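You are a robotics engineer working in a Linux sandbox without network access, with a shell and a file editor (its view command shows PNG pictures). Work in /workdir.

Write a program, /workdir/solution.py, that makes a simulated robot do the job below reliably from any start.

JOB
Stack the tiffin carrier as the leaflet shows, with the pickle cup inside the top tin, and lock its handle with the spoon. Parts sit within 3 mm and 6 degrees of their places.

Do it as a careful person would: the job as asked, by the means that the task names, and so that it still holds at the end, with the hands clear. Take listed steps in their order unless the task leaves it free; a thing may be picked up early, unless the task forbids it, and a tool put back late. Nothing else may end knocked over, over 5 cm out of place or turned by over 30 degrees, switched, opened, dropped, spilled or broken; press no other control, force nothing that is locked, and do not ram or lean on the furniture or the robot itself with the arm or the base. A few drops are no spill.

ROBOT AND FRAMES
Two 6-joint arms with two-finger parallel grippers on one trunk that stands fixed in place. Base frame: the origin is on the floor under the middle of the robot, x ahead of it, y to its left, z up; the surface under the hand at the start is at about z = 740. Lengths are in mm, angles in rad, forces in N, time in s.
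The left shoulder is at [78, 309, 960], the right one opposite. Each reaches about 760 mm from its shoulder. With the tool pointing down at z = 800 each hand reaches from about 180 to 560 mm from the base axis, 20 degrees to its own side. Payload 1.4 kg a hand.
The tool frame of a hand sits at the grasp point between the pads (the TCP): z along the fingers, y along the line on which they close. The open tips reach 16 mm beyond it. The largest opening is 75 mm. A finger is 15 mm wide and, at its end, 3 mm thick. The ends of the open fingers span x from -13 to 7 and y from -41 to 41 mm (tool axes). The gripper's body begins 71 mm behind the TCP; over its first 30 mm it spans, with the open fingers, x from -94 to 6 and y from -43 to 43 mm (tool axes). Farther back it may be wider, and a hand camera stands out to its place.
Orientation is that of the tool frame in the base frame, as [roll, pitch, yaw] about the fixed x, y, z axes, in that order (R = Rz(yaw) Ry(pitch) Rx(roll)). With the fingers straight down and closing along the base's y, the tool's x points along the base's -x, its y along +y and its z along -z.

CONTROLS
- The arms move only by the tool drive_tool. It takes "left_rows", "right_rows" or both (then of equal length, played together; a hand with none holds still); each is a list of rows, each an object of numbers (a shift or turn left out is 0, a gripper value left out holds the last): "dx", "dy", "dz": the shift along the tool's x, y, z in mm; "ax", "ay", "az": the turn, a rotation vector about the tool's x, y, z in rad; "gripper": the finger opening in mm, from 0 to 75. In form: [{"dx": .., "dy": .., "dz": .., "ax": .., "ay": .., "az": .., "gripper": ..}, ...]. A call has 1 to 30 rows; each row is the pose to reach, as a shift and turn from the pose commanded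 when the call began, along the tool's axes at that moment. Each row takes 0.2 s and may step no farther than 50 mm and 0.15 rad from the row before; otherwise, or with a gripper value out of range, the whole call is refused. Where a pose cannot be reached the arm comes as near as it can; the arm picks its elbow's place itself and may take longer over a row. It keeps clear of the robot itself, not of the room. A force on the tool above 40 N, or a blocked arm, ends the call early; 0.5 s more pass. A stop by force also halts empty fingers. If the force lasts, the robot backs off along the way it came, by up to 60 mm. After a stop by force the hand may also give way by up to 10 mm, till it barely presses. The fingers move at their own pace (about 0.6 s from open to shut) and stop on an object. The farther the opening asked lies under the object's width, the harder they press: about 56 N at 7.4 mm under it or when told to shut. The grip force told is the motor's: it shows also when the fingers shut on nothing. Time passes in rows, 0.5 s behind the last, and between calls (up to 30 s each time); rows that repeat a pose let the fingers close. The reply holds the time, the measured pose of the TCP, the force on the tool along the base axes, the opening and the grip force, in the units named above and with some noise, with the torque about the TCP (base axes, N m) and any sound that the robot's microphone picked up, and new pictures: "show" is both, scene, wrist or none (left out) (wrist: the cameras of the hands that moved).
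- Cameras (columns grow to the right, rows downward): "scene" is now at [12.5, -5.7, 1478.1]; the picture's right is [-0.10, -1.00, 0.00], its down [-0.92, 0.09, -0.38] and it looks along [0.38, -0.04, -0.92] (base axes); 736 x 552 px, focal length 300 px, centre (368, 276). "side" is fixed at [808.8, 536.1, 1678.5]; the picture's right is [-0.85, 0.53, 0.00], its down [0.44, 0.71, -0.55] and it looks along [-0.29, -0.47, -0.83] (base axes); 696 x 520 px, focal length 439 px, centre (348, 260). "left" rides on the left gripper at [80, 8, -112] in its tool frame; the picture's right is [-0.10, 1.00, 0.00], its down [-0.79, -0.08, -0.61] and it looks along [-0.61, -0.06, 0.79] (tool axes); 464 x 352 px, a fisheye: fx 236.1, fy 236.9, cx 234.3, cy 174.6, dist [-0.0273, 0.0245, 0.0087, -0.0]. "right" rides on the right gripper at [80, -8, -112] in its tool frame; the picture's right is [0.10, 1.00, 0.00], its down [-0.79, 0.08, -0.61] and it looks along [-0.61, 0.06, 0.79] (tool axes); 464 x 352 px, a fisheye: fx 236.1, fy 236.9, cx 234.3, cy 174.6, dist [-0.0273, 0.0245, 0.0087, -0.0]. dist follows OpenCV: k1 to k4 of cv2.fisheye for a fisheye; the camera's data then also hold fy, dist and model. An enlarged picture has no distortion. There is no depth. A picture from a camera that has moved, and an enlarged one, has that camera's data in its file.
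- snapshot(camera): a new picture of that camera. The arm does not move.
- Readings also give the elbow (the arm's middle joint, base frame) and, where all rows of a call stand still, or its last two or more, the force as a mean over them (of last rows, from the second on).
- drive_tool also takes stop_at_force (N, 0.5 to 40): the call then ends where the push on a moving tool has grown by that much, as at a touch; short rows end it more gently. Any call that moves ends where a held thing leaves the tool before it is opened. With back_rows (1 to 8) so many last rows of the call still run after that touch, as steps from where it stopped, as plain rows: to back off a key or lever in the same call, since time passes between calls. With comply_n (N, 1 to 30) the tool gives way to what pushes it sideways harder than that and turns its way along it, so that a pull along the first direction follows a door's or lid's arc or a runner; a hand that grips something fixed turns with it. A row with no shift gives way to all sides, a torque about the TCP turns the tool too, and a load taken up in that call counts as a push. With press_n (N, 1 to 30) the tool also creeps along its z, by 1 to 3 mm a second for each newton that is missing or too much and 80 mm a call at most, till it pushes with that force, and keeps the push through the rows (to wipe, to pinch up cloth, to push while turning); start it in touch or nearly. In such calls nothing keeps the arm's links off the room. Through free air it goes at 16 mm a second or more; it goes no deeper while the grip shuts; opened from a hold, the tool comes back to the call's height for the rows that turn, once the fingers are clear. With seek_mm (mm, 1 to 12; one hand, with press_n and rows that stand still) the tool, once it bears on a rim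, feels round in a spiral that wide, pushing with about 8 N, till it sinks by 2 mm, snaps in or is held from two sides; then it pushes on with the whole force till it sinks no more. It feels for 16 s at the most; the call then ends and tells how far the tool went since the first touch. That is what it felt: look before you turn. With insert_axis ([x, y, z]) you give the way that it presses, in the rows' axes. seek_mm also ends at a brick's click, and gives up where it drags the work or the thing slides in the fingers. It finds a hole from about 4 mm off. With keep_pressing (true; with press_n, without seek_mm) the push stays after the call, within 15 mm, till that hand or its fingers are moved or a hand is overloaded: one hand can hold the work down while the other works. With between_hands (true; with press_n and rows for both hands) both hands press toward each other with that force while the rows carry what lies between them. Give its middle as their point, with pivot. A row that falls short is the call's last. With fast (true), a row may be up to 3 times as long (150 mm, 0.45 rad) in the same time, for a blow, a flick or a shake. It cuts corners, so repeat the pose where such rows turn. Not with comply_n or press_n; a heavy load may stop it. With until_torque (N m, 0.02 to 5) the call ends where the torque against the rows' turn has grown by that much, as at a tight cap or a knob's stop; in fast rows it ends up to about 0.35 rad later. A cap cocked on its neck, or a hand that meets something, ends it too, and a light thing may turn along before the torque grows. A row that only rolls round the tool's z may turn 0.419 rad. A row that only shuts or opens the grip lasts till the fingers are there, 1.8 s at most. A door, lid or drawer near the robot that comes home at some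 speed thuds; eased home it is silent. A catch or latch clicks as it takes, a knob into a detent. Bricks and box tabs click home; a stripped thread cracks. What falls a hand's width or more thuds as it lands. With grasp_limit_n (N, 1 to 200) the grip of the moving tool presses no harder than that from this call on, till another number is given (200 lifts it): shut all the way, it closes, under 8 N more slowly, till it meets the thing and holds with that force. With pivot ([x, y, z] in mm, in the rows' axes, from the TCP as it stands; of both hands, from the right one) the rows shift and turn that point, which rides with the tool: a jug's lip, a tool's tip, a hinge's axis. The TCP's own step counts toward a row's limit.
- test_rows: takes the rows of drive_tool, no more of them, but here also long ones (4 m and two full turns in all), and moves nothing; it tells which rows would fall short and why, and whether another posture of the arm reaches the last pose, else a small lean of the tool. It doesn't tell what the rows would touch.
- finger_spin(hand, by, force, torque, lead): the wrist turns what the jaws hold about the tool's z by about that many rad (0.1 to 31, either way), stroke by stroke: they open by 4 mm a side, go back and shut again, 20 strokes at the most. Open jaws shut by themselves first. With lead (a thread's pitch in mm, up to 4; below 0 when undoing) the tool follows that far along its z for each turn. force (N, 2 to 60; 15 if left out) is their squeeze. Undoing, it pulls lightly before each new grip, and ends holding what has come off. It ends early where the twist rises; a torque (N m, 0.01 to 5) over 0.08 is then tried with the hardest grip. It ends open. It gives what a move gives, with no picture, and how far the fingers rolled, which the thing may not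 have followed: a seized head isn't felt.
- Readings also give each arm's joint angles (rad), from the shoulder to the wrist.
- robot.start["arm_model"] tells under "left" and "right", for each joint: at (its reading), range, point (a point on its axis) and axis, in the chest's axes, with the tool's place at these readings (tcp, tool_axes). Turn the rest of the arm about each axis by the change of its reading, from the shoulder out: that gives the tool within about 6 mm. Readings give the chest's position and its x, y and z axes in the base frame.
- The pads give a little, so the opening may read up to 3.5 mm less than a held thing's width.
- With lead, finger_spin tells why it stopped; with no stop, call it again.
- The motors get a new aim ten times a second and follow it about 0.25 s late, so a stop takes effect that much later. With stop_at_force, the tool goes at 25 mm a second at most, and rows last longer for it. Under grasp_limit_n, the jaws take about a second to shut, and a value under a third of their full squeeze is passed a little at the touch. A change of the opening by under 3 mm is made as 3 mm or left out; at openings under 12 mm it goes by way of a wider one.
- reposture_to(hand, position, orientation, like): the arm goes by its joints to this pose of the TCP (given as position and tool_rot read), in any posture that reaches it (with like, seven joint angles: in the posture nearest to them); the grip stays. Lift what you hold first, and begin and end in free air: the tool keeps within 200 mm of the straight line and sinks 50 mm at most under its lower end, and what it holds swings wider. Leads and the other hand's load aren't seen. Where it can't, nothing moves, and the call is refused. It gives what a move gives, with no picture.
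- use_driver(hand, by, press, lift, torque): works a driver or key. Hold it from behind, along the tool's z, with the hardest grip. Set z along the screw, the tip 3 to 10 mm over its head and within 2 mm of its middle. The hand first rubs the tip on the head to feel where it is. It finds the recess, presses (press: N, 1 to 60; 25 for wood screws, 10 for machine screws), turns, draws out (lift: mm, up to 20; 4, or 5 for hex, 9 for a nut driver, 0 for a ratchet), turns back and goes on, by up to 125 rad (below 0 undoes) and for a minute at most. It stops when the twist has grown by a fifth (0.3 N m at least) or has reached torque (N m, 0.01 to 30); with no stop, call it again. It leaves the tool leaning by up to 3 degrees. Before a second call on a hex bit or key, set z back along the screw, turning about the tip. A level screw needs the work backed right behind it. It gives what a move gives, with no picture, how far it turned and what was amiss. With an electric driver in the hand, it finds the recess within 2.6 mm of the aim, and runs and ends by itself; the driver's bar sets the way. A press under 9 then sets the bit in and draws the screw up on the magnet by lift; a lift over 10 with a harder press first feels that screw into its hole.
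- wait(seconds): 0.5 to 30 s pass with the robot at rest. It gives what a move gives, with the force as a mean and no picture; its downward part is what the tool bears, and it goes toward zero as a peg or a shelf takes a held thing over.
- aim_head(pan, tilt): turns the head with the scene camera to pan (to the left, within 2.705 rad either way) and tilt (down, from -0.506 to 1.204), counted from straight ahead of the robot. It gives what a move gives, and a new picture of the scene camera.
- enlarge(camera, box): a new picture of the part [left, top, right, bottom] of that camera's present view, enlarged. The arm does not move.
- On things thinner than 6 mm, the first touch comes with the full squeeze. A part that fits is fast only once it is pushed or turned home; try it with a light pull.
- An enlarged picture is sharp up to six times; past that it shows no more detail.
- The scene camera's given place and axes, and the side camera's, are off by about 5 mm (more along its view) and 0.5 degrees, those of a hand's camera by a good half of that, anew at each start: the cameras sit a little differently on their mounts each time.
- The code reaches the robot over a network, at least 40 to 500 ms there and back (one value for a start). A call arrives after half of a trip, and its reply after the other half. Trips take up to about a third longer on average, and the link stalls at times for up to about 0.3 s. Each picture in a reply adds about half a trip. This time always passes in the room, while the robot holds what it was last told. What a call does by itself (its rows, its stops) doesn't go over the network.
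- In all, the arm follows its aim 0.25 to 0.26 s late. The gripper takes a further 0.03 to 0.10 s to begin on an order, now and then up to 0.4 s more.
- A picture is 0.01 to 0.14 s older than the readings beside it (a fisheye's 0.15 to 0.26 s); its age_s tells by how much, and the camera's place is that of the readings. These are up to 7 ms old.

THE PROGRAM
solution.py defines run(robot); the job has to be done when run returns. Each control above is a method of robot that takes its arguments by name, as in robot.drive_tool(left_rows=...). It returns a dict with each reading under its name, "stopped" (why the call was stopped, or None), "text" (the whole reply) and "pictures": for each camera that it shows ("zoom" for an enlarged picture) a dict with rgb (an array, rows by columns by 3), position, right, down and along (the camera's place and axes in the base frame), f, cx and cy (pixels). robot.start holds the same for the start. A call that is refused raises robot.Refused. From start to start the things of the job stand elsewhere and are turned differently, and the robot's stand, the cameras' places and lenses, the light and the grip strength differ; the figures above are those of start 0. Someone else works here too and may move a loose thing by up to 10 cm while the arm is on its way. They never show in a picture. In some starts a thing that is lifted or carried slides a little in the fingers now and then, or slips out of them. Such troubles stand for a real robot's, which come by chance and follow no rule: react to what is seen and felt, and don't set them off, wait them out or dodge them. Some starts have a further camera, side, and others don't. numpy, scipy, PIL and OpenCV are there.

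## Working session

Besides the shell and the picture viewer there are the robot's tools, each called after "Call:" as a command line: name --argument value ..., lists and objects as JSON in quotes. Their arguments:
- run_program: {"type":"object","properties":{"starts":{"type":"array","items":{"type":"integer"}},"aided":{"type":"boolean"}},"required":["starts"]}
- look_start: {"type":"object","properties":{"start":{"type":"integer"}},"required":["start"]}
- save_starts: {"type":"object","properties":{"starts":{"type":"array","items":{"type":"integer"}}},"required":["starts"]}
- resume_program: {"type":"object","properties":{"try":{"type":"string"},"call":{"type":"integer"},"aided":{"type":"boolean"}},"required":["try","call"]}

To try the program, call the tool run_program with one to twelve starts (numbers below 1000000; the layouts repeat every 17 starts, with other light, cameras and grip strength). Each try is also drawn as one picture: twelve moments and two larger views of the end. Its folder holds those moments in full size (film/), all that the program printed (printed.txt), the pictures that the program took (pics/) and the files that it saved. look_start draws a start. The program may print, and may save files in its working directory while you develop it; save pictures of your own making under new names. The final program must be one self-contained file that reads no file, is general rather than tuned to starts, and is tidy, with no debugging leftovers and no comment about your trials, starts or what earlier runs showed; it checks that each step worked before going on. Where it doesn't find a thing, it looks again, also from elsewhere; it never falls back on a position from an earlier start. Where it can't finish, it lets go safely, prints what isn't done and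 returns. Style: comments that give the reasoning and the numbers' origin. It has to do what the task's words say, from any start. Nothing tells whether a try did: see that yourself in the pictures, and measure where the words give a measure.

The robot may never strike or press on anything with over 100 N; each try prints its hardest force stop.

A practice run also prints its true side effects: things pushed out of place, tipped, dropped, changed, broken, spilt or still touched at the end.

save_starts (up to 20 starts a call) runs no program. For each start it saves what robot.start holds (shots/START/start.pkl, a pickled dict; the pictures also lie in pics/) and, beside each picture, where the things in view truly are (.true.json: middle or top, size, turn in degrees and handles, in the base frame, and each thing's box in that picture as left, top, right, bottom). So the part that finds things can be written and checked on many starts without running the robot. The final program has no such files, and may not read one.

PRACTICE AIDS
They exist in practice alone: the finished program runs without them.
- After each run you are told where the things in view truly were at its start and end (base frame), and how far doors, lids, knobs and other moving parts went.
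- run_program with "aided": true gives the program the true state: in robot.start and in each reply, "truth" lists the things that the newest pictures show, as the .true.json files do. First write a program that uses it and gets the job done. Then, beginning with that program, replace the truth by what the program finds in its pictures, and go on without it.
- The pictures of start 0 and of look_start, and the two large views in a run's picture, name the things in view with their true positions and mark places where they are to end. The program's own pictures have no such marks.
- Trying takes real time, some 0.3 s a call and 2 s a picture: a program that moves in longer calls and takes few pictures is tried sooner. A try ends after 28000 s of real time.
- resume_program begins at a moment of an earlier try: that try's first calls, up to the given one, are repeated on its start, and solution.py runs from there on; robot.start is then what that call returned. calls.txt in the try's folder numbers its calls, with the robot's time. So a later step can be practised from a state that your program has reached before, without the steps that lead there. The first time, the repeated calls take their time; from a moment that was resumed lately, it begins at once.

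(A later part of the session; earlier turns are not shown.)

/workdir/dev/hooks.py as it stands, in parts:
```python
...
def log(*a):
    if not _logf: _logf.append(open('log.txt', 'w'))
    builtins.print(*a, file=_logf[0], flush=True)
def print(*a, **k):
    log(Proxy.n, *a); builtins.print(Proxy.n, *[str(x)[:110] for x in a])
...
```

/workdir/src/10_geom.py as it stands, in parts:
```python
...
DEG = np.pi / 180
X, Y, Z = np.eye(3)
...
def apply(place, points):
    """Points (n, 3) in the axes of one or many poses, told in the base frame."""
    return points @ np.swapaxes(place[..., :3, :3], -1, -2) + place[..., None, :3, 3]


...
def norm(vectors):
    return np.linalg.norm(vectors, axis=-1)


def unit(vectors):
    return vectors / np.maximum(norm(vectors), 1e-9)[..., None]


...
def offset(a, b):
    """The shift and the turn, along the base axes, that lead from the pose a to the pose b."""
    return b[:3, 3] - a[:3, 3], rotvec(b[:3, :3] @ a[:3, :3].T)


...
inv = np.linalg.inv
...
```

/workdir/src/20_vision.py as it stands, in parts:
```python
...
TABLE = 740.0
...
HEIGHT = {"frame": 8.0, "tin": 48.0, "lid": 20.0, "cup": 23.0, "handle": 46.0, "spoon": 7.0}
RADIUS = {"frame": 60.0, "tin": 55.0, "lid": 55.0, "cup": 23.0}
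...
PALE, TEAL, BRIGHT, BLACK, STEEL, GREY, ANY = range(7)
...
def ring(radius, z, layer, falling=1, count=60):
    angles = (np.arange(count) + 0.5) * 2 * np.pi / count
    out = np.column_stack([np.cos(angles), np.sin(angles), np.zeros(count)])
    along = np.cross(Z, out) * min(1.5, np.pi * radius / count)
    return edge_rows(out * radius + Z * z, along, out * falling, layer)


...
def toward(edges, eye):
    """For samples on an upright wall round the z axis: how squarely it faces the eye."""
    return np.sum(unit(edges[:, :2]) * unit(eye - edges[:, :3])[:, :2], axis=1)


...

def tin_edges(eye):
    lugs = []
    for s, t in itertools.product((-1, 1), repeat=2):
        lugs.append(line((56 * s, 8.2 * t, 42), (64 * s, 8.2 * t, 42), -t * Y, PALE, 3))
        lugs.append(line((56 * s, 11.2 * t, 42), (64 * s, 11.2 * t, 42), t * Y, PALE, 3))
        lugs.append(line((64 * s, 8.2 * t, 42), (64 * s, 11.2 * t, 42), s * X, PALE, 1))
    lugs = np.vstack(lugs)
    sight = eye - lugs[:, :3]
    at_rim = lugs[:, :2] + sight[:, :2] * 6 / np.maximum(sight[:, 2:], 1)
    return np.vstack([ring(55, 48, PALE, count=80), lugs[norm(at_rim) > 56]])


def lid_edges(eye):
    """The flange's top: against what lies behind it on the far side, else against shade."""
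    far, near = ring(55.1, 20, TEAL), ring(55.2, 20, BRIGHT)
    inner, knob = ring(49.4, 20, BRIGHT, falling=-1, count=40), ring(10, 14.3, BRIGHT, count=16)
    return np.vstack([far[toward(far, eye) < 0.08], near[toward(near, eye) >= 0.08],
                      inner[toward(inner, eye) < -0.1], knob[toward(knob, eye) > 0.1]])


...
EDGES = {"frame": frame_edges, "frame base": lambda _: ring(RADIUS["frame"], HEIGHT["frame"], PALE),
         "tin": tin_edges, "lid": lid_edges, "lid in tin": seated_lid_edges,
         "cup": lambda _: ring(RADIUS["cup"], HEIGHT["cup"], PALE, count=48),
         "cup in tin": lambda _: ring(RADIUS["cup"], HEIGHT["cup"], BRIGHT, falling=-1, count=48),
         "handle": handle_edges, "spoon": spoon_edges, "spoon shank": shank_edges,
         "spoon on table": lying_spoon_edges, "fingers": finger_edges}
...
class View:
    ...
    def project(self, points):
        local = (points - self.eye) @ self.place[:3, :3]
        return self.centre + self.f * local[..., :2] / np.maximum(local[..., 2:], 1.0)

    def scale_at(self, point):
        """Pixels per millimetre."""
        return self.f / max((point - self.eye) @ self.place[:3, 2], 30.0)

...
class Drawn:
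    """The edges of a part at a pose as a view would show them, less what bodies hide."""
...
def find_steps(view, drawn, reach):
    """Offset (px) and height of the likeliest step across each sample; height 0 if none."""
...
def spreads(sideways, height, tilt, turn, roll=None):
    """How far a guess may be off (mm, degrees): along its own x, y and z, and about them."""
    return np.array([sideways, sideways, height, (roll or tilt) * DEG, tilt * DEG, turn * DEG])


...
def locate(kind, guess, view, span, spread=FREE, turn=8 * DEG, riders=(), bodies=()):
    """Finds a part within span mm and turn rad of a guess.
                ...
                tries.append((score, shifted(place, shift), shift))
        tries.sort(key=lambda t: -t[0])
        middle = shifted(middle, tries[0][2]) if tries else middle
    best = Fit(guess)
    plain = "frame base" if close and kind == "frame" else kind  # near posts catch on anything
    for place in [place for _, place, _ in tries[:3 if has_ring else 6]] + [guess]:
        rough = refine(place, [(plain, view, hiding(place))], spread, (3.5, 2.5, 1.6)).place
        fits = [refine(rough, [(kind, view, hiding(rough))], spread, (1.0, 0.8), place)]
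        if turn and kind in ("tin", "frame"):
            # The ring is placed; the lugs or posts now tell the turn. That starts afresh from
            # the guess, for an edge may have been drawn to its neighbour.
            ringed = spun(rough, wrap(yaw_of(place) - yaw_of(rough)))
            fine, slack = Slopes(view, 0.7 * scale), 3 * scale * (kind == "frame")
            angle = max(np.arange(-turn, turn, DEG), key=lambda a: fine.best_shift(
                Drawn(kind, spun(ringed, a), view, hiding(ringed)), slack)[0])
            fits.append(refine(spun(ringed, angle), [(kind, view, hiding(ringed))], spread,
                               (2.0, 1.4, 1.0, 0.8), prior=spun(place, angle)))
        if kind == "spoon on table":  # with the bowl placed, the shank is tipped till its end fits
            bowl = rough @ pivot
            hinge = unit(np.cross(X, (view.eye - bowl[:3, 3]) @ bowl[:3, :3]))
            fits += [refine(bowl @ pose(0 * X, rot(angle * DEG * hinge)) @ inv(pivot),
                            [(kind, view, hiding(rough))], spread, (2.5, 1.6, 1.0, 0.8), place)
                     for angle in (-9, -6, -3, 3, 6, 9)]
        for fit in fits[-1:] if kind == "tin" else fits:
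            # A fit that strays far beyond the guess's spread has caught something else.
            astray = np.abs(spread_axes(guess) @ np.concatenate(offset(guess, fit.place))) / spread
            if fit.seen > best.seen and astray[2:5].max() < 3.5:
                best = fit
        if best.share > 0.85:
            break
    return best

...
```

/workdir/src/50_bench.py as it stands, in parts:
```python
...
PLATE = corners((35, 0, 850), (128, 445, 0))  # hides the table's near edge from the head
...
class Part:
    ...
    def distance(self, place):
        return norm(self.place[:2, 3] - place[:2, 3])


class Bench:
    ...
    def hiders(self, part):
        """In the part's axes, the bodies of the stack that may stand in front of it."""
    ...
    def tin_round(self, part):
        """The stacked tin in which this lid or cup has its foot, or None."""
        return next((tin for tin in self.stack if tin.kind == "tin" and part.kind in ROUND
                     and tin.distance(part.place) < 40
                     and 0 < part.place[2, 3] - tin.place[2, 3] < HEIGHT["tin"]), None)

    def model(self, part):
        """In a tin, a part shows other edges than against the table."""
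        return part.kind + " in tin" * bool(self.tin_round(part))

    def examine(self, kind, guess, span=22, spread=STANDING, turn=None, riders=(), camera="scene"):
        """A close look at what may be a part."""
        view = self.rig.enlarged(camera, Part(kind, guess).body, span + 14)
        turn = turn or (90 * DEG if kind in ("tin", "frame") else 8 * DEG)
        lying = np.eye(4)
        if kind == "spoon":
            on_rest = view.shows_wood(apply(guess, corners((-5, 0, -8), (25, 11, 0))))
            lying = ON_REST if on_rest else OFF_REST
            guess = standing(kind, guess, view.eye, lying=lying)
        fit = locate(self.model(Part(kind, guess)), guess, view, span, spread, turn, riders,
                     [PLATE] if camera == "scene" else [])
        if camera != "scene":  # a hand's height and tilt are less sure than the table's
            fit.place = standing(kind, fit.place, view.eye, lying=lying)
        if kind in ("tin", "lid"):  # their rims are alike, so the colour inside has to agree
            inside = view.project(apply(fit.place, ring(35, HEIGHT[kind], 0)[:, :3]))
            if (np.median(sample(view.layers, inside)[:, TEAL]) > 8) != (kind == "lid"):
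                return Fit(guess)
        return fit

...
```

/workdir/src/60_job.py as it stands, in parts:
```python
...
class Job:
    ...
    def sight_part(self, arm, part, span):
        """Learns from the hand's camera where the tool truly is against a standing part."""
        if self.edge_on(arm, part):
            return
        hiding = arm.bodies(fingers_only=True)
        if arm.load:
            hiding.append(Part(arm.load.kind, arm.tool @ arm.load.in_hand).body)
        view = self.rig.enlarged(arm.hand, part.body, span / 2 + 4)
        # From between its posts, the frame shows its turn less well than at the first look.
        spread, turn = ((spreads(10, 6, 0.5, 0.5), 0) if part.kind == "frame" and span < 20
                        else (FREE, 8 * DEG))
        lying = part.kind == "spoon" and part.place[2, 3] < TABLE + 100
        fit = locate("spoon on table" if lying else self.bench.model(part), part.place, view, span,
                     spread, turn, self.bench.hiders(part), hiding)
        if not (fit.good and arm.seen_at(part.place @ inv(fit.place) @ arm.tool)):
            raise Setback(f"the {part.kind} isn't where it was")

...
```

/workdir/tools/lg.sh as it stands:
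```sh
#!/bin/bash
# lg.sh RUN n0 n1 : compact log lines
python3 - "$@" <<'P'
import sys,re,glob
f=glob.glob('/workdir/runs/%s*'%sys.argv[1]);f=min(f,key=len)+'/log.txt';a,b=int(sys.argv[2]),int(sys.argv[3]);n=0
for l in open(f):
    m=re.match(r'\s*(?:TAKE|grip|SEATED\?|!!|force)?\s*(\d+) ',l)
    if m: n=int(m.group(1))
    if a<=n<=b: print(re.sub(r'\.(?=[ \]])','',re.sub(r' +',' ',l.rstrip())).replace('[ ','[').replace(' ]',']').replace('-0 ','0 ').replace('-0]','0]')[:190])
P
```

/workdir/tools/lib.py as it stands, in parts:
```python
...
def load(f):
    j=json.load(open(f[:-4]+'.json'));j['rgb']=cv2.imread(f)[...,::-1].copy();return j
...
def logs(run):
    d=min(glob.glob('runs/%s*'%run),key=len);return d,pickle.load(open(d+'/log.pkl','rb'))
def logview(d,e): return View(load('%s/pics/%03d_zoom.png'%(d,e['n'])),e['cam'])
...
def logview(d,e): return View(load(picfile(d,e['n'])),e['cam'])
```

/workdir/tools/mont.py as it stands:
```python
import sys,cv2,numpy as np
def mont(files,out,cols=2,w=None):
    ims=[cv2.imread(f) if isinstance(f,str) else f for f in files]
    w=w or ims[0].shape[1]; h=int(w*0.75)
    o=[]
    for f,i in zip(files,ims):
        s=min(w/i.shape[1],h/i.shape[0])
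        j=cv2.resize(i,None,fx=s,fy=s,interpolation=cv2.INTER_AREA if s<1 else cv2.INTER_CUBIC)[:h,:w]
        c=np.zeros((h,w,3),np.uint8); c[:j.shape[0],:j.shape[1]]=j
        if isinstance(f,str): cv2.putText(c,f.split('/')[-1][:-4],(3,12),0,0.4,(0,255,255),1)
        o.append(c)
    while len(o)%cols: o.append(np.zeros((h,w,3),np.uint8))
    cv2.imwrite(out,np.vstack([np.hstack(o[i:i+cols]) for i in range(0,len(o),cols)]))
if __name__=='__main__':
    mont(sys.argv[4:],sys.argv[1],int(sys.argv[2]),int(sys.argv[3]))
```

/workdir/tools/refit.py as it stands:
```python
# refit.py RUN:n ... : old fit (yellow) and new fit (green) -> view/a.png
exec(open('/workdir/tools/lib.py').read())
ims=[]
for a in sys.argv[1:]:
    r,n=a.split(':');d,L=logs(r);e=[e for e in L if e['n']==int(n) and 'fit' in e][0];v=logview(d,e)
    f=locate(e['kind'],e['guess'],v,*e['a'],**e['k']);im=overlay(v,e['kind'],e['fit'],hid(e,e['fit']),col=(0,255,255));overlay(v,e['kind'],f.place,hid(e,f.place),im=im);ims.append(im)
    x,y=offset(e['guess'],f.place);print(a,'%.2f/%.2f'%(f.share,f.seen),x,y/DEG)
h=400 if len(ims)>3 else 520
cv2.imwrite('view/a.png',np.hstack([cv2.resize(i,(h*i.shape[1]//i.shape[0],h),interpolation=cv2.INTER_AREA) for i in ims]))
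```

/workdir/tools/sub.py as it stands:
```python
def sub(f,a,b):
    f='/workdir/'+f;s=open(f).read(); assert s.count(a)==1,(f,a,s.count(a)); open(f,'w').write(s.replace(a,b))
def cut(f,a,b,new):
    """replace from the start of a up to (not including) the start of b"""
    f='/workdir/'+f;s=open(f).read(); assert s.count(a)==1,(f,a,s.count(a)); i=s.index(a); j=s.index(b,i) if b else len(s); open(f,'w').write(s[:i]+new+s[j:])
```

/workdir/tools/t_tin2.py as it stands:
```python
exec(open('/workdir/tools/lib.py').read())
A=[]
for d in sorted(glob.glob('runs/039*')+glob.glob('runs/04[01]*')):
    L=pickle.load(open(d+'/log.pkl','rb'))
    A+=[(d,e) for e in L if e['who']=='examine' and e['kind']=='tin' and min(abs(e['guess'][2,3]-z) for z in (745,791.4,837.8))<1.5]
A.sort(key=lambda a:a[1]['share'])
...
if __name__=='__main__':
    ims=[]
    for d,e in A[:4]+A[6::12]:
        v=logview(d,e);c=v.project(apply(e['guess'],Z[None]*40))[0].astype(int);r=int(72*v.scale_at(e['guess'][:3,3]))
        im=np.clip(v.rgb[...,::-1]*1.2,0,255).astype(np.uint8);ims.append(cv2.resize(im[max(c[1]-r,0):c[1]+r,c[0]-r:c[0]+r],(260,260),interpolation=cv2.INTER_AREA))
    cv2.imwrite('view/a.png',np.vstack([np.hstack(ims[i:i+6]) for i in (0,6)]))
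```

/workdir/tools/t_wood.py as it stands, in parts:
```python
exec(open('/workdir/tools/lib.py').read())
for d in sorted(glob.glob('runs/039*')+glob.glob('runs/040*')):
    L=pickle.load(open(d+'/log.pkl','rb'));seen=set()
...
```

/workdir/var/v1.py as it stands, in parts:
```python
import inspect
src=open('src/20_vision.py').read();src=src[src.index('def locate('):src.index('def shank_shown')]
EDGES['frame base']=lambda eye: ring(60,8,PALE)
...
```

View /workdir/view/a.png

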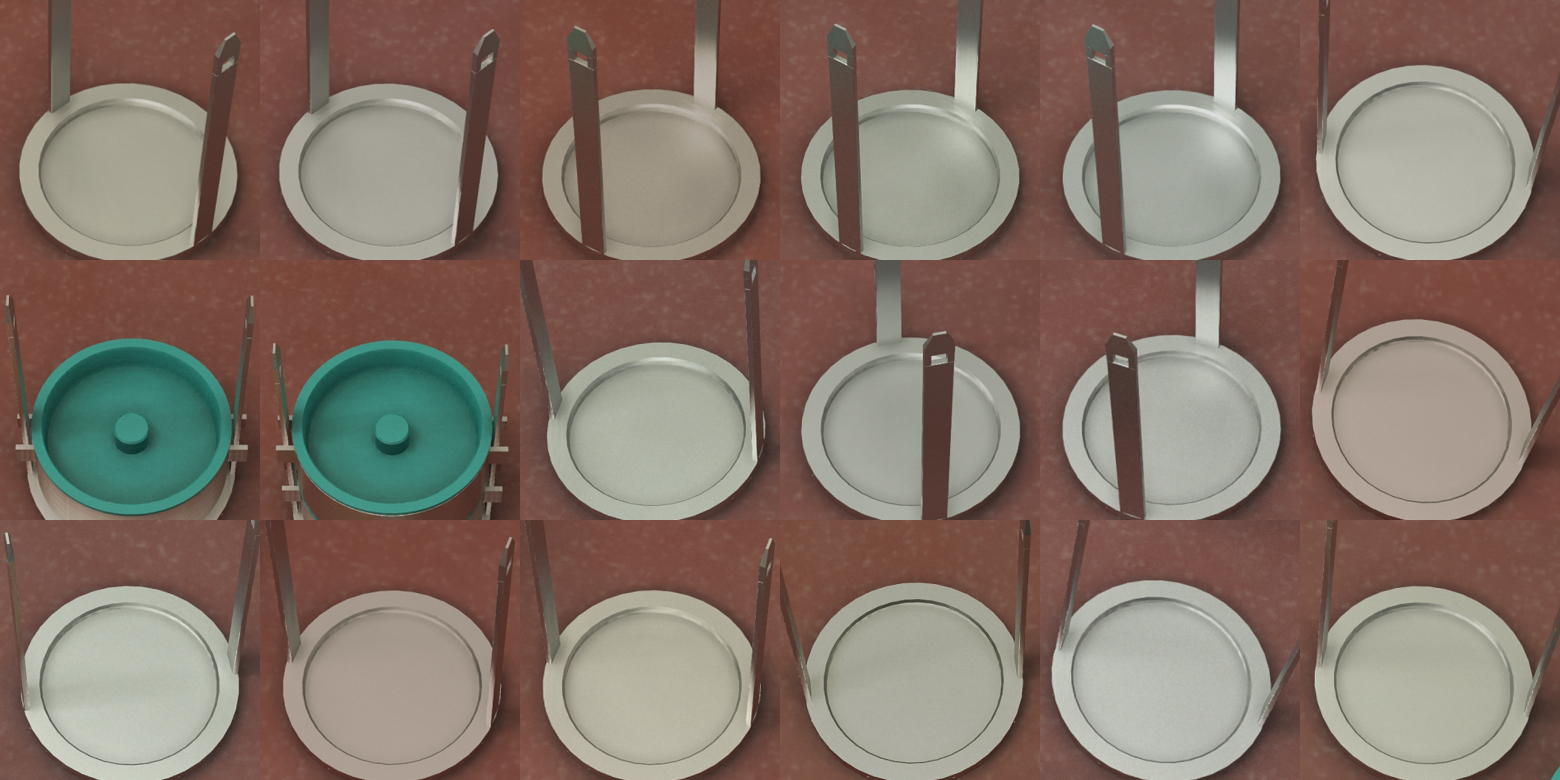

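```bash
cd /workdir; python3 - <<'E'
s=open('tools/t_tin2.py').read()
s=s.replace("A.sort(key=lambda a:a[1]['share']);print(len(A),np.array([e['share']*100 for d,e in A]).astype(int)[::4])",
"""A.sort(key=lambda a:a[1]['share'])
def there(e): return any(t['name']=='tiffin tin' and norm(np.array(t['centre'])-e['guess'][:3,3]-24*Z)<20 for t in e['truth'] or [])
N=[a for a in A if not there(a[1])];A=[a for a in A if there(a[1])]""").replace("A[:6]+A[6::9]","A[:4]+A[6::12]").replace("for i in (0,6,12)","for i in (0,6)")
open('tools/t_tin2.py','w').write(s)
E
python3 tools/t_tin2.py
```

```text
(no output)
```

View /workdir/view/a.png

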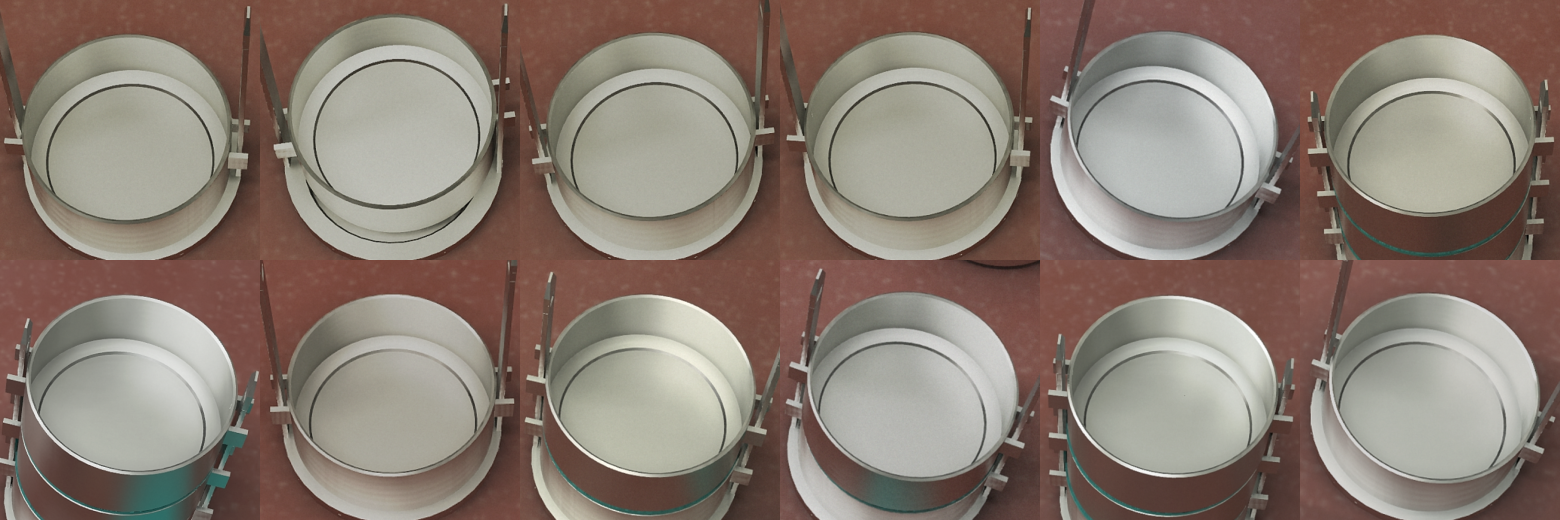

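```bash
cd /workdir; cat > tools/t_tin3.py <<'E'
import os;os.environ['OMP_NUM_THREADS']=os.environ['OPENBLAS_NUM_THREADS']='1'
_n=__name__;__name__='x';exec(open('/workdir/tools/t_tin2.py').read());__name__=_n
import multiprocessing;cv2.setNumThreads(0)
def floor(eye,r1=45.1,z1=4,r2=46.3,z2=6):
    e=np.vstack([ring(r1,z1,BRIGHT,count=48),ring(r2,z2,BRIGHT,falling=-1,count=48)]);s=eye-e[:,:3]
    return e[norm(e[:,:2]+s[:,:2]*(48-e[:,2:3])/s[:,2:])<51.5]
if len(sys.argv)<2:
    C=[(e['fit'],logview(d,e)) for d,e in A if e['share']>.86][::2]
    for which in (0,1):
        rows=[]
        for P,v in C:
            def f(eye):
                e=floor(eye);return e[(e[:,2]>5)==which]
            EDGES['f']=f;d=Drawn('f',P,v);sc=v.scale_at(P[:3,3]);o,h=find_steps(v,d,1.5*sc);loc=apply(inv(P),d.points)
            J=[np.sum((v.project(d.points+a@P[:3,:3].T)-d.pixels)*d.normal,1) for a in (unit(loc*[1,1,0]),Z[None])]
            rows.append(np.c_[J[0],J[1],o,h])
        R=np.vstack(rows);print('hit',(R[:,3]>0).mean());R=R[R[:,3]>12];x=np.linalg.lstsq(R[:,:2],R[:,2],rcond=None)[0];print(which,x*10,'res px %.2f'%(R[:,2]-R[:,:2]@x).std())
    sys.exit()
p=list(map(float,sys.argv[1].split(',')));old=EDGES['tin']
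def mk(lim,fl):
    def f(eye):
        e=old(eye);keep=(e[:,2]<47)|(toward(e,eye)<lim)
        return np.vstack([e[keep]]+[floor(eye,*p)]*fl)
    return f
V=[(9,0),(9,1),(.3,1),(.2,1),(.1,1)];ALL=A+N[-25:]
def one(i):
    d,e=ALL[i];v=logview(d,e);o=[]
    for var in V:
        EDGES['tin']=mk(*var);f=locate('tin',e['guess'],v,*e['a'],**e['k']);a,b=offset(e['guess'],f.place);o.append([f.share,*a,*b/DEG])
    return o
R=np.array(multiprocessing.Pool().map(one,range(len(ALL))))
ok=np.array([any(t['name']=='tiffin tin' and t['tilt']<1 and norm(np.array(t['centre'])-e['guess'][:3,3]-24*Z)<20 for t in e['truth']) for d,e in A])
for i,var in enumerate(V):
    r=R[:len(A),i][ok];print(var,'share %.2f min %.2f absent max %.2f'%(r[:,0].mean(),r[:,0].min(),R[len(A):,i,0].max()),'z %.1f sd %.2f %.1f..%.1f'%(r[:,3].mean(),r[:,3].std(),r[:,3].min(),r[:,3].max()),'tilt',r[:,4:6].mean(0),'max %.1f'%norm(r[:,4:6]).max(),'unseated',R[:len(A),i][~ok])
E
python3 tools/t_tin3.py
```

```text
hit 0.9480030143180106
0 [-1.5 17. ] res px 0.84
hit 0.9953846153846154
1 [-2.2  9.4] res px 0.84
```

```bash
cd /workdir; time python3 tools/t_tin3.py 45,5.7,46.1,6.9
```

```text
(9, 0) share 0.89 min 0.66 absent max 0.73 z -0.8 sd 1.44 -9.2..0.5 tilt [0.3 0.4] max 2.8 unseated [[ 0.7 13.  -1.1 -2.1  1.2 -2.6  9.7]]
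(9, 1) share 0.91 min 0.77 absent max 0.50 z -0.7 sd 0.53 -2.0..0.3 tilt [-0.   0.4] max 0.7 unseated [[ 0.7 14.1 -2.8 -2.5 -0.6 -3.2 -9.5]]
(0.3, 1) share 0.91 min 0.84 absent max 0.44 z -0.7 sd 0.50 -2.0..0.3 tilt [-0.   0.3] max 0.6 unseated [[ 0.7 13.8 -2.8 -1.9 -0.4 -3.3 -9.2]]
(0.2, 1) share 0.91 min 0.83 absent max 0.41 z -0.5 sd 0.50 -1.8..0.5 tilt [-0.   0.2] max 0.5 unseated [[ 0.9 11.3 -2.8  2.2 -1.7 -4.5  9.6]]
(0.1, 1) share 0.91 min 0.83 absent max 0.39 z -0.2 sd 0.50 -1.5..0.8 tilt [-0.   0.2] max 0.5 unseated [[ 0.9 11.3 -2.8  2.2 -1.7 -4.5  9.6]]
real	0m33.840s
user	1m1.899s
sys	0m1.669s
```

```bash
cd /workdir; cat > tools/t_tin4.py <<'E'
import os;os.environ['OMP_NUM_THREADS']=os.environ['OPENBLAS_NUM_THREADS']='1'
exec(open('/workdir/tools/lib.py').read())
import multiprocessing;cv2.setNumThreads(0)
s=open('tools/t_tin3.py').read();exec(s[s.index('def floor'):s.index('if len(sys')]);p=[45,5.7,46.1,6.9];old=EDGES['tin'];exec(s[s.index('def mk'):s.index('V=[')])
V=[(9,0),(9,1),(.3,1),(.1,1)];P=[];who=sys.argv[1]
for d in sorted(glob.glob('runs/040*')[::2]+glob.glob('runs/041*')):
    L=pickle.load(open(d+'/log.pkl','rb'));c=[]
    for a,b in zip(L,L[1:]):
        if a['who']==who and a['kind']=='tin' and b['who']=='seen': c.append((a,b))
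        elif a['who']=='examine' and c: P.append((d,c));c=[]
def one(i):
    d,c=P[i];out=[]
    for a,b in c:
        v=logview(d,a);o=[]
        for var in V:
            EDGES['tin']=mk(*var);f=locate('tin',a['guess'],v,*a['a'],**a['k'])
            if who=='watch': s,k=offset(b['reading']@inv(b['tool'])@a['fit'],f.place)
            else: s,k=offset(b['reading'],a['guess']@inv(f.place)@a['fit']@inv(a['guess'])@b['tool'])
            o.append([f.share,f.seen,*s,*k/DEG])
        out.append(o)
    return np.array(out)
R=multiprocessing.Pool().map(one,range(len(P)))
for i,var in enumerate(V):
    D=np.vstack([np.diff(r[:,i,2:],axis=0) for r in R]);S=np.vstack([r[:,i,:2] for r in R])
    print(var,len(S),'share %.2f min %.2f seen min %.2f'%(S[:,0].mean(),*S.min(0)),'rms x10',10*np.sqrt((D**2).mean(0)),'max',abs(D).max(0))
E
time python3 tools/t_tin4.py watch; python3 tools/t_tin4.py sight_part
```

```text
(9, 0) 400 share 0.92 min 0.55 seen min 0.48 rms x10 [6.7 7.1 5.4 2.8 2.9 3. ] max [2.7 3.5 3.1 3.5 3.4 1.3]
(9, 1) 400 share 0.83 min 0.40 seen min 0.36 rms x10 [ 6.5  7.7 14.   4.   4.5  3. ] max [ 3.   4.7 14.1  4.1  4.7  2.8]
(0.3, 1) 400 share 0.81 min 0.34 seen min 0.32 rms x10 [7.6 7.2 5.9 3.1 4.4 1.4] max [6.3 3.7 2.8 3.8 6.  0.8]
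(0.1, 1) 400 share 0.80 min 0.54 seen min 0.44 rms x10 [7.  7.2 5.5 2.8 3.3 1.6] max [3.4 3.7 2.5 3.8 3.3 0.8]
(9, 0) 489 share 0.88 min 0.62 seen min 0.31 rms x10 [ 6.2 27.8  6.7  1.3  1.3  4.1] max [ 2.5 49.9  3.8  0.5  0.6  2.2]
(9, 1) 489 share 0.74 min 0.12 seen min 0.09 rms x10 [12.  29.8 14.8  7.4  3.7  9.1] max [13.5 47.8 21.2 11.6  4.2  7.7]
(0.3, 1) 489 share 0.73 min 0.08 seen min 0.07 rms x10 [18.6 31.7 13.2  5.2  5.3 12.1] max [25.5 37.4 11.4  4.2  7.6 14.1]
(0.1, 1) 489 share 0.72 min 0.06 seen min 0.05 rms x10 [23.4 36.1 12.7  4.   3.9 17.6] max [32.3 37.2 14.6  3.6  4.2 13. ]
real	1m40.475s
user	3m10.485s
sys	0m4.702s
```

```bash
cd /workdir; python3 - <<'E'
exec(open('tools/sub.py').read())
V='src/20_vision.py'
sub(V,'''def lid_edges(eye):''','''def lowest_tin_edges(eye):
    """Its wall mirrors the frame's base and drowns the near rim; a dark step in its floor serves."""
    edges = tin_edges(eye)
    step = np.vstack([ring(45, 5.7, BRIGHT, count=48), ring(46.1, 6.9, BRIGHT, -1, count=48)])
    return np.vstack([edges[(edges[:, 2] < HEIGHT["tin"]) | (toward(edges, eye) < 0.1)],
                      step[radius_at_rim(step, eye) < 51.5]])


def lid_edges(eye):''')
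sub(V,'''    sight = eye - lugs[:, :3]
    at_rim = lugs[:, :2] + sight[:, :2] * 6 / np.maximum(sight[:, 2:], 1)
    return np.vstack([ring(55, 48, PALE, count=80), lugs[norm(at_rim) > 56]])
''','''    return np.vstack([ring(RADIUS["tin"], HEIGHT["tin"], PALE, count=80),
                      lugs[radius_at_rim(lugs, eye) > 56]])
''')
sub(V,'''def tin_edges(eye):
    lugs''','''def radius_at_rim(edges, eye):
    """How far from a tin's axis the sight to each sample passes the height of its rim."""
    sight = eye - edges[:, :3]
    share = (HEIGHT["tin"] - edges[:, 2:3]) / np.maximum(sight[:, 2:], 1)
    return norm(edges[:, :2] + share * sight[:, :2])


def tin_edges(eye):
    lugs''')
sub(V,'''         "tin": tin_edges, "lid": lid_edges, "lid in tin": seated_lid_edges,
''','''         "tin": tin_edges, "tin on frame": lowest_tin_edges,
         "lid": lid_edges, "lid in tin": seated_lid_edges,
''')
sub(V,'if turn and kind in ("tin", "frame"):','if turn and part in ("tin", "frame"):')
sub(V,'fits[-1:] if kind == "tin" else fits','fits[-1:] if part == "tin" else fits')
cut('src/50_bench.py','    def model(self, part):','    def examine(','''    def model(self, part, close=False):
        """Which edges a part shows depends on what is round it, and on how close the camera is."""
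        low = part.place[2, 3] < TABLE + 45
        if part.kind == "spoon" and low and close:
            return "spoon on table"
        if part.kind == "tin" and low and not close and self.frame.distance(part.place) < 30:
            return "tin on frame"
        return part.kind + " in tin" * bool(self.tin_round(part))

''')
sub('src/50_bench.py','''        fit = locate(self.model(Part(kind, guess)), guess, view, span, spread, turn, riders,
                     [PLATE] if camera == "scene" else [])
        if camera != "scene":''','''        close = camera != "scene"
        fit = locate(self.model(Part(kind, guess), close), guess, view, span, spread, turn, riders,
                     [] if close else [PLATE])
        if close:''')
sub('src/60_job.py','''        lying = part.kind == "spoon" and part.place[2, 3] < TABLE + 100
        fit = locate("spoon on table" if lying else self.bench.model(part), part.place, view, span,
                     spread, turn, self.bench.hiders(part), hiding)
''','''        fit = locate(self.bench.model(part, close=True), part.place, view, span, spread, turn,
                     self.bench.hiders(part), hiding)
''')
E
cat > /tmp/t5.py <<'E'
exec(open('/workdir/tools/lib.py').read())
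S=[];H=[]
for d in sorted(glob.glob('runs/039*')+glob.glob('runs/04[01]*')):
    L=pickle.load(open(d+'/log.pkl','rb'))
    for a,b,c in zip(L,L[1:],L[2:]):
        if a['who']=='watch' and a['kind']=='tin' and a['guess'][2,3]<785 and c['who']=='watch' and c['kind']=='frame':
            f=locate('tin on frame',a['guess'],logview(d,a),*a['a'],**a['k']);x,y=offset(a['fit'],f.place);S.append([a['share'],f.share,*x,*y/DEG])
        if a['who']=='examine' and a['kind']=='spoon' and a['cam'][2,3]<1300:
            f=locate('spoon on table',a['guess'],logview(d,a),*a['a'],**a['k']);T=[t['centre'] for t in a['truth'] if t['name']=='locking spoon']
            print(d[-8:],a['n'],'%.2f %.2f'%(a['share'],f.share),a['fit'][:3,3],f.place[:3,3],T)
S=np.array(S);np.set_printoptions(precision=2);print(len(S));print(np.percentile(S,[0,5,50,95,100],axis=0))
E
python3 /tmp/t5.py | tail -32
```

```text
_start40 32 0.29 0.32 [608.9 -51.2 738.7] [566.8 -43.6 772.4] [[196.0, 1.0, 761.0]]
_start40 33 0.87 0.80 [195.1  -0.4 756.7] [195.5   0.9 758.2] [[196.0, 1.0, 761.0]]
_start40 523 0.88 0.85 [203.    0.2 753.1] [203.4   1.6 755.1] [[196.0, 1.0, 761.0]]
_start47 36 0.86 0.91 [187.9  -1.  762.6] [187.9  -0.8 765.6] [[188.0, 3.0, 761.0]]
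_start47 496 0.84 0.95 [195.8  -1.1 752.8] [195.7  -1.  755.2] [[188.0, 3.0, 761.0]]
9_start8 36 0.68 0.82 [174.6 207.7 762.1] [174.4 206.8 765.9] [[181.0, 210.0, 761.0]]
9_start8 521 0.67 0.82 [188.4 210.2 753. ] [188. 209. 755.] [[181.0, 210.0, 761.0]]
_start57 32 0.83 0.84 [193.5   0.2 758. ] [193.5   0.5 758.8] [[196.0, 1.0, 761.0]]
_start57 668 0.79 0.86 [198.    0.1 759.6] [198.1   0.2 760. ] [[196.0, 1.0, 761.0]]
_start64 32 0.88 0.94 [189.4   6.5 765.1] [189.5   6.7 766.3] [[188.0, 3.0, 761.0]]
_start64 522 0.87 0.95 [195.8   6.1 757.9] [195.8   6.3 758.8] [[188.0, 3.0, 761.0]]
_start66 32 0.69 0.73 [196.4  36.1 758.8] [196.4  35.8 763.1] [[203.0, 42.0, 761.0]]
_start66 487 0.74 0.78 [209.1  42.1 745. ] [209.6  41.  757.4] [[203.0, 42.0, 761.0]]
_start66 505 0.74 0.79 [211.3  41.  752.7] [211.2  40.9 755.2] [[203.0, 42.0, 761.0]]
_start74 32 0.81 0.91 [196.6   0.  749.3] [196.3   0.7 756. ] [[196.0, 1.0, 761.0]]
_start76 36 0.70 0.81 [184.7 206.2 765.1] [184.8 203.2 769.3] [[181.0, 210.0, 761.0]]
_start76 579 0.68 0.81 [198.2 210.1 760.3] [198.1 207.4 763.9] [[181.0, 210.0, 761.0]]
39
[[ 0.55  0.71 -0.41 -0.69 -0.86 -0.76 -4.71 -0.39]
 [ 0.69  0.73 -0.22 -0.64 -0.44 -0.7  -1.1  -0.37]
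 [ 0.88  0.79  0.24 -0.27 -0.05 -0.3  -0.5  -0.13]
 [ 0.91  0.89  0.87  0.15  0.59  0.21 -0.25  0.34]
 [ 0.91  0.91  3.28  1.16  0.81  1.67 -0.02  0.83]]
```

```bash
cd /workdir; grep -h "TAKE.*handle" runs/039*/log.txt runs/04[01]*/log.txt | sed 's/.*lean/lean/' | awk '{print $2,$5}' | sort | uniq -c; cat runs/041_start72/printed.txt | cut -c1-400; grep -n "TAKE.*handle" runs/041_start72/log.txt | cut -c1-140; cat tools/t_chain.py
```

```text
      9 0 across
      6 10 across
     12 20 across
      2 20 along
     19 30 across
     17 30 along
37 Trying again: the fingers don't get round the handle
71 Trying again: the frame isn't where it was
189 Trying again: the tin doesn't line up with its place
280 Trying again: the tin doesn't line up with its place
360 Trying again: the right arm was stopped: practice drop of lid from 99
541 Trying again: the left arm was stopped: practice drop of cup from 49
703 Trying again: the right arm was stopped: practice drop of spoon from 49
846 Trying again: the spoon isn't seen in the hand
872 Trying again: the spoon isn't seen in the hand
han@22 han@44 fra@68 fra@78 tin@108 NO tin@156 NO tin@202 tin@246 NO tin@293 ok lid@343 lid@368 ok tin@406 ok lid@443 ok tin@482 ok cup@521 cup@551 NO cup@584 ok lid@610 ok han@648 ok spo@690 spo@710 spo@778 spo@853 spo@879 spo@939 spo@967 spo@994 spo@1024 spo@1066 cpu 214
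14:TAKE 22 t=8 handle right [278. -57. 740.] -> [ 540. -364.  740.] lean 0 cost 1.8 across
27:TAKE 44 t=61 handle right [278.2 -57.2 740. ] -> [ 540. -364.  740.] lean 10 cost 2.5 across
425:TAKE 648 t=1199 handle right [ 540. -364.  740.] -> [347.7  -2.6 888.5] lean 20 cost 2.9 across
# t_chain.py KIND [patch]: re-runs each approach's sightings in a chain, with present code
import os;os.environ['OMP_NUM_THREADS']=os.environ['OPENBLAS_NUM_THREADS']='1'
exec(open('/workdir/tools/lib.py').read())
if len(sys.argv)>2: exec(open(sys.argv[2]).read())
cv2.setNumThreads(0)
C=[]
for d in sorted(glob.glob('runs/03[69]_*')+glob.glob('runs/04*')):
    if not os.path.exists(d+'/log.pkl'): continue
    L=pickle.load(open(d+'/log.pkl','rb'));S={x['n']:x for x in L if x['who']=='seen'}
    for e in L:
        if e['who']=='sight_part' and e['kind']==sys.argv[1] and e['n'] in S:
            if e['a'][0]>20: C.append((d,[]))
            C[-1][1].append((e,S[e['n']]))
def one(i):
    d,ch=C[i];o=None;out=[]
    for e,s in ch:
        was=e['fit']@inv(e['guess'])@s['tool'];R=s['reading']
        now=was if o is None else pose(R[:3,3]+o[0],rot(o[1])@R[:3,:3]);fix=now@inv(was)
        v=logview(d,e);v.place=fix@v.place;k=dict(e['k']);k['bodies']=[apply(fix,b) for b in k['bodies']]
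        f=locate(e['kind'],e['guess'],v,*e['a'],**k);o=offset(R,e['guess']@inv(f.place)@now)
        out.append(np.r_[f.share,o[0],o[1]/DEG])
    return np.array(out)
R=multiprocessing.Pool().map(one,range(len(C)))
D=[np.diff(r[:,1:],axis=0) for r in R]
for (d,ch),r,O in zip(C,R,D):
    if len(O) and (norm(O[:,:3]).max()>3.5 or norm(O[:,3:]).max()>2 or r[:,0].min()<.56): print(d,[e['n'] for e,_ in ch],np.round(r[:,0],2).tolist(),norm(O[:,:3]),norm(O[:,3:]))
O=np.vstack(D);print(len(O),'rms shift %.2f turn %.2f'%(np.sqrt(np.mean(norm(O[:,:3])**2)),np.sqrt(np.mean(norm(O[:,3:])**2))),'share %.3f'%np.vstack(R)[:,0].mean())
```

```bash
cd /workdir; python3 tools/t_chain.py handle | cut -c1-220; for sp in "10,6,1.5,3" "10,6,0.5,1"; do cat > /tmp/p.py <<E
_l=locate
def locate(kind,guess,view,span,spread,turn,**k): return _l(kind,guess,view,span,spreads($sp) if span<20 else spread,turn,**k)
E
echo == $sp; python3 tools/t_chain.py handle /tmp/p.py | cut -c1-220; done; python3 tools/refit.py 041_start72:24 041_start72:27 041_start72:30 041_start72:37 2>&1 | tail -4; tools/lg.sh 041_start72 22 37 | cut -c1-100
```

```text
runs/036_start13 [44, 46, 48, 51, 54, 59] [0.76, 0.76, 0.79, 0.74, 0.69, 0.77] [2.  0.7 3.7 3.5 1.3] [1.5 0.2 1.1 4.2 0.3]
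runs/036_start16 [25, 27, 30, 32, 36, 39] [0.78, 0.78, 0.79, 0.71, 0.8, 0.77] [3.5 1.8 6.9 5.8 2. ] [0.4 1.4 5.8 4.4 0.8]
runs/036_start6 [51, 53, 56, 61, 64] [0.73, 0.67, 0.68, 0.7, 0.72] [5.9 1.4 2.8 0.9] [3.2 0.1 1.  1.2]
runs/039_start38 [25, 28, 30, 34, 36, 40] [0.71, 0.67, 0.67, 0.67, 0.65, 0.67] [6.1 0.5 3.3 1.9 1.1] [4.7 0.6 0.2 0.3 0.2]
runs/040_start44 [35, 38, 42, 46, 50] [0.72, 0.7, 0.75, 0.73, 0.73] [3.8 1.8 3.6 1.2] [0.4 0.7 0.8 0.3]
runs/040_start57 [41, 44, 46, 49, 52] [0.77, 0.82, 0.82, 0.85, 0.77] [4.1 2.5 0.8 1.3] [0.4 0.4 0.3 0.2]
runs/040_start64 [41, 44, 46, 49, 51, 53, 56, 59, 62] [0.8, 0.69, 0.65, 0.74, 0.77, 0.72, 0.74, 0.69, 0.75] [2.9 6.5 1.8 4.1 1.3 4.1 2.  0.8] [0.8 4.9 0.3 3.3 1.2 2.1 2.4 0.2]
runs/041_start68 [513, 516, 518, 520, 523] [0.71, 0.79, 0.76, 0.76, 0.82] [ 3.9  1.9 10.   0.9] [0.6 0.1 7.3 0.5]
runs/041_start72 [25, 29, 31, 33, 35, 37] [0.82, 0.79, 0.8, 0.76, 0.79, 0.73] [1.7 7.  7.7 7.9 7.9] [2.6 5.7 5.9 6.2 6.2]
runs/041_start74 [41, 44, 46, 49, 53, 58] [0.72, 0.8, 0.81, 0.79, 0.79, 0.85] [5.  2.7 0.9 7.  1. ] [0.3 0.3 0.3 5.5 0.9]
runs/041_start78 [25, 28, 31, 33, 38, 43] [0.78, 0.72, 0.77, 0.73, 0.71, 0.76] [10.9  7.6  1.1  7.9  0.9] [5.6 5.4 0.6 5.6 0.2]
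329 rms shift 2.29 turn 1.28 share 0.756
== 10,6,1.5,3
runs/036_start13 [44, 46, 48, 51, 54, 59] [0.76, 0.76, 0.78, 0.75, 0.75, 0.77] [2.7 1.  2.8 0.6 1.8] [0.9 0.6 0.2 0.2 2.5]
runs/036_start6 [51, 53, 56, 61, 64] [0.73, 0.68, 0.68, 0.73, 0.73] [6.3 0.9 1.5 0.5] [2.1 0.8 0.3 0.5]
runs/039_start38 [25, 28, 30, 34, 36, 40] [0.71, 0.67, 0.67, 0.67, 0.65, 0.67] [4.8 1.6 2.8 1.7 1. ] [3.  0.7 0.5 0.2 0.2]
runs/040_start44 [35, 38, 42, 46, 50] [0.72, 0.7, 0.75, 0.74, 0.74] [3.6 2.  3.2 1. ] [0.3 0.4 0.3 0.1]
runs/040_start57 [41, 44, 46, 49, 52] [0.77, 0.82, 0.81, 0.85, 0.77] [4.2 2.5 0.9 1.4] [0.4 0.4 0.2 0.1]
runs/041_start68 [513, 516, 518, 520, 523] [0.71, 0.79, 0.76, 0.72, 0.73] [3.9 2.  2.3 6.4] [0.6 0.1 0.3 5.2]
runs/041_start74 [41, 44, 46, 49, 53, 58] [0.72, 0.78, 0.8, 0.79, 0.77, 0.79] [5.  2.6 0.7 3.3 2.7] [0.3 0.3 0.3 1.4 3.2]
runs/041_start78 [25, 28, 31, 33, 38, 43] [0.78, 0.75, 0.77, 0.75, 0.75, 0.74] [3.9 1.6 1.2 3.3 1.3] [0.3 0.4 0.3 0.2 0.1]
329 rms shift 1.76 turn 0.56 share 0.757
== 10,6,0.5,1
Still running in the background as job /tmp/bash_jobs.1000/dde86c6313af (pid 14778).
```

```bash
cd /workdir; sed -n '/== 10,6,0.5/,/rms/p' /tmp/bash_jobs.1000/dde86c6313af/stdout; python3 tools/refit.py 041_start72:31 041_start72:33 041_start78:25
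```

```text
== 10,6,0.5,1
runs/036_start6 [51, 53, 56, 61, 64] [0.73, 0.68, 0.68, 0.7, 0.74] [6.9 1.1 1.2 0.5] [1.8 0.2 0.1 0.2]
runs/039_start38 [25, 28, 30, 34, 36, 40] [0.71, 0.6, 0.69, 0.66, 0.65, 0.64] [1.9 0.9 1.9 4.3 1.1] [0.4 0.3 0.1 1.2 0.4]
runs/039_start38 [396, 399, 401, 403] [0.74, 0.78, 0.77, 0.76] [3.8 0.8 0.6] [0.2 0.2 0.3]
runs/040_start44 [35, 38, 42, 46, 50] [0.72, 0.72, 0.76, 0.74, 0.74] [3.5 2.1 2.9 0.9] [0.4 0.3 0.1 0.1]
runs/040_start57 [41, 44, 46, 49, 52] [0.77, 0.83, 0.82, 0.85, 0.77] [4.3 2.7 1.1 1.3] [0.4 0.2 0.1 0. ]
runs/040_start64 [41, 44, 46, 49, 51, 53, 56, 59, 62] [0.8, 0.7, 0.72, 0.78, 0.77, 0.73, 0.75, 0.71, 0.75] [3.6 0.5 1.7 0.3 1.1 2.1 0.4 0.7] [0.4 0.1 0.2 0.2 0.1 0.1 0.2 0.1]
runs/041_start68 [513, 516, 518, 520, 523] [0.71, 0.79, 0.76, 0.73, 0.66] [3.8 2.  2.4 2.3] [0.6 0.1 0.1 0.5]
runs/041_start74 [41, 44, 46, 49, 53, 58] [0.72, 0.8, 0.8, 0.79, 0.76, 0.76] [5.2 2.6 0.8 1.9 0.8] [0.2 0.3 0.2 0.1 0.1]
runs/041_start78 [25, 28, 31, 33, 38, 43] [0.78, 0.75, 0.77, 0.74, 0.75, 0.74] [4.1 1.5 1.3 3.  1.3] [0.2 0.2 0.2 0.  0.1]
329 rms shift 1.70 turn 0.29 share 0.756
041_start72:31 0.80/0.77 [ 0.1  0.1 -0.3] [ 0.6 -5.7  0.1]
041_start72:33 0.76/0.73 [0.3 1.7 1.1] [-0.3  5.9  0.3]
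041_start78:25 0.78/0.78 [ 4.9 -7.9 -0. ] [-1.6  6.8 -1. ]
```

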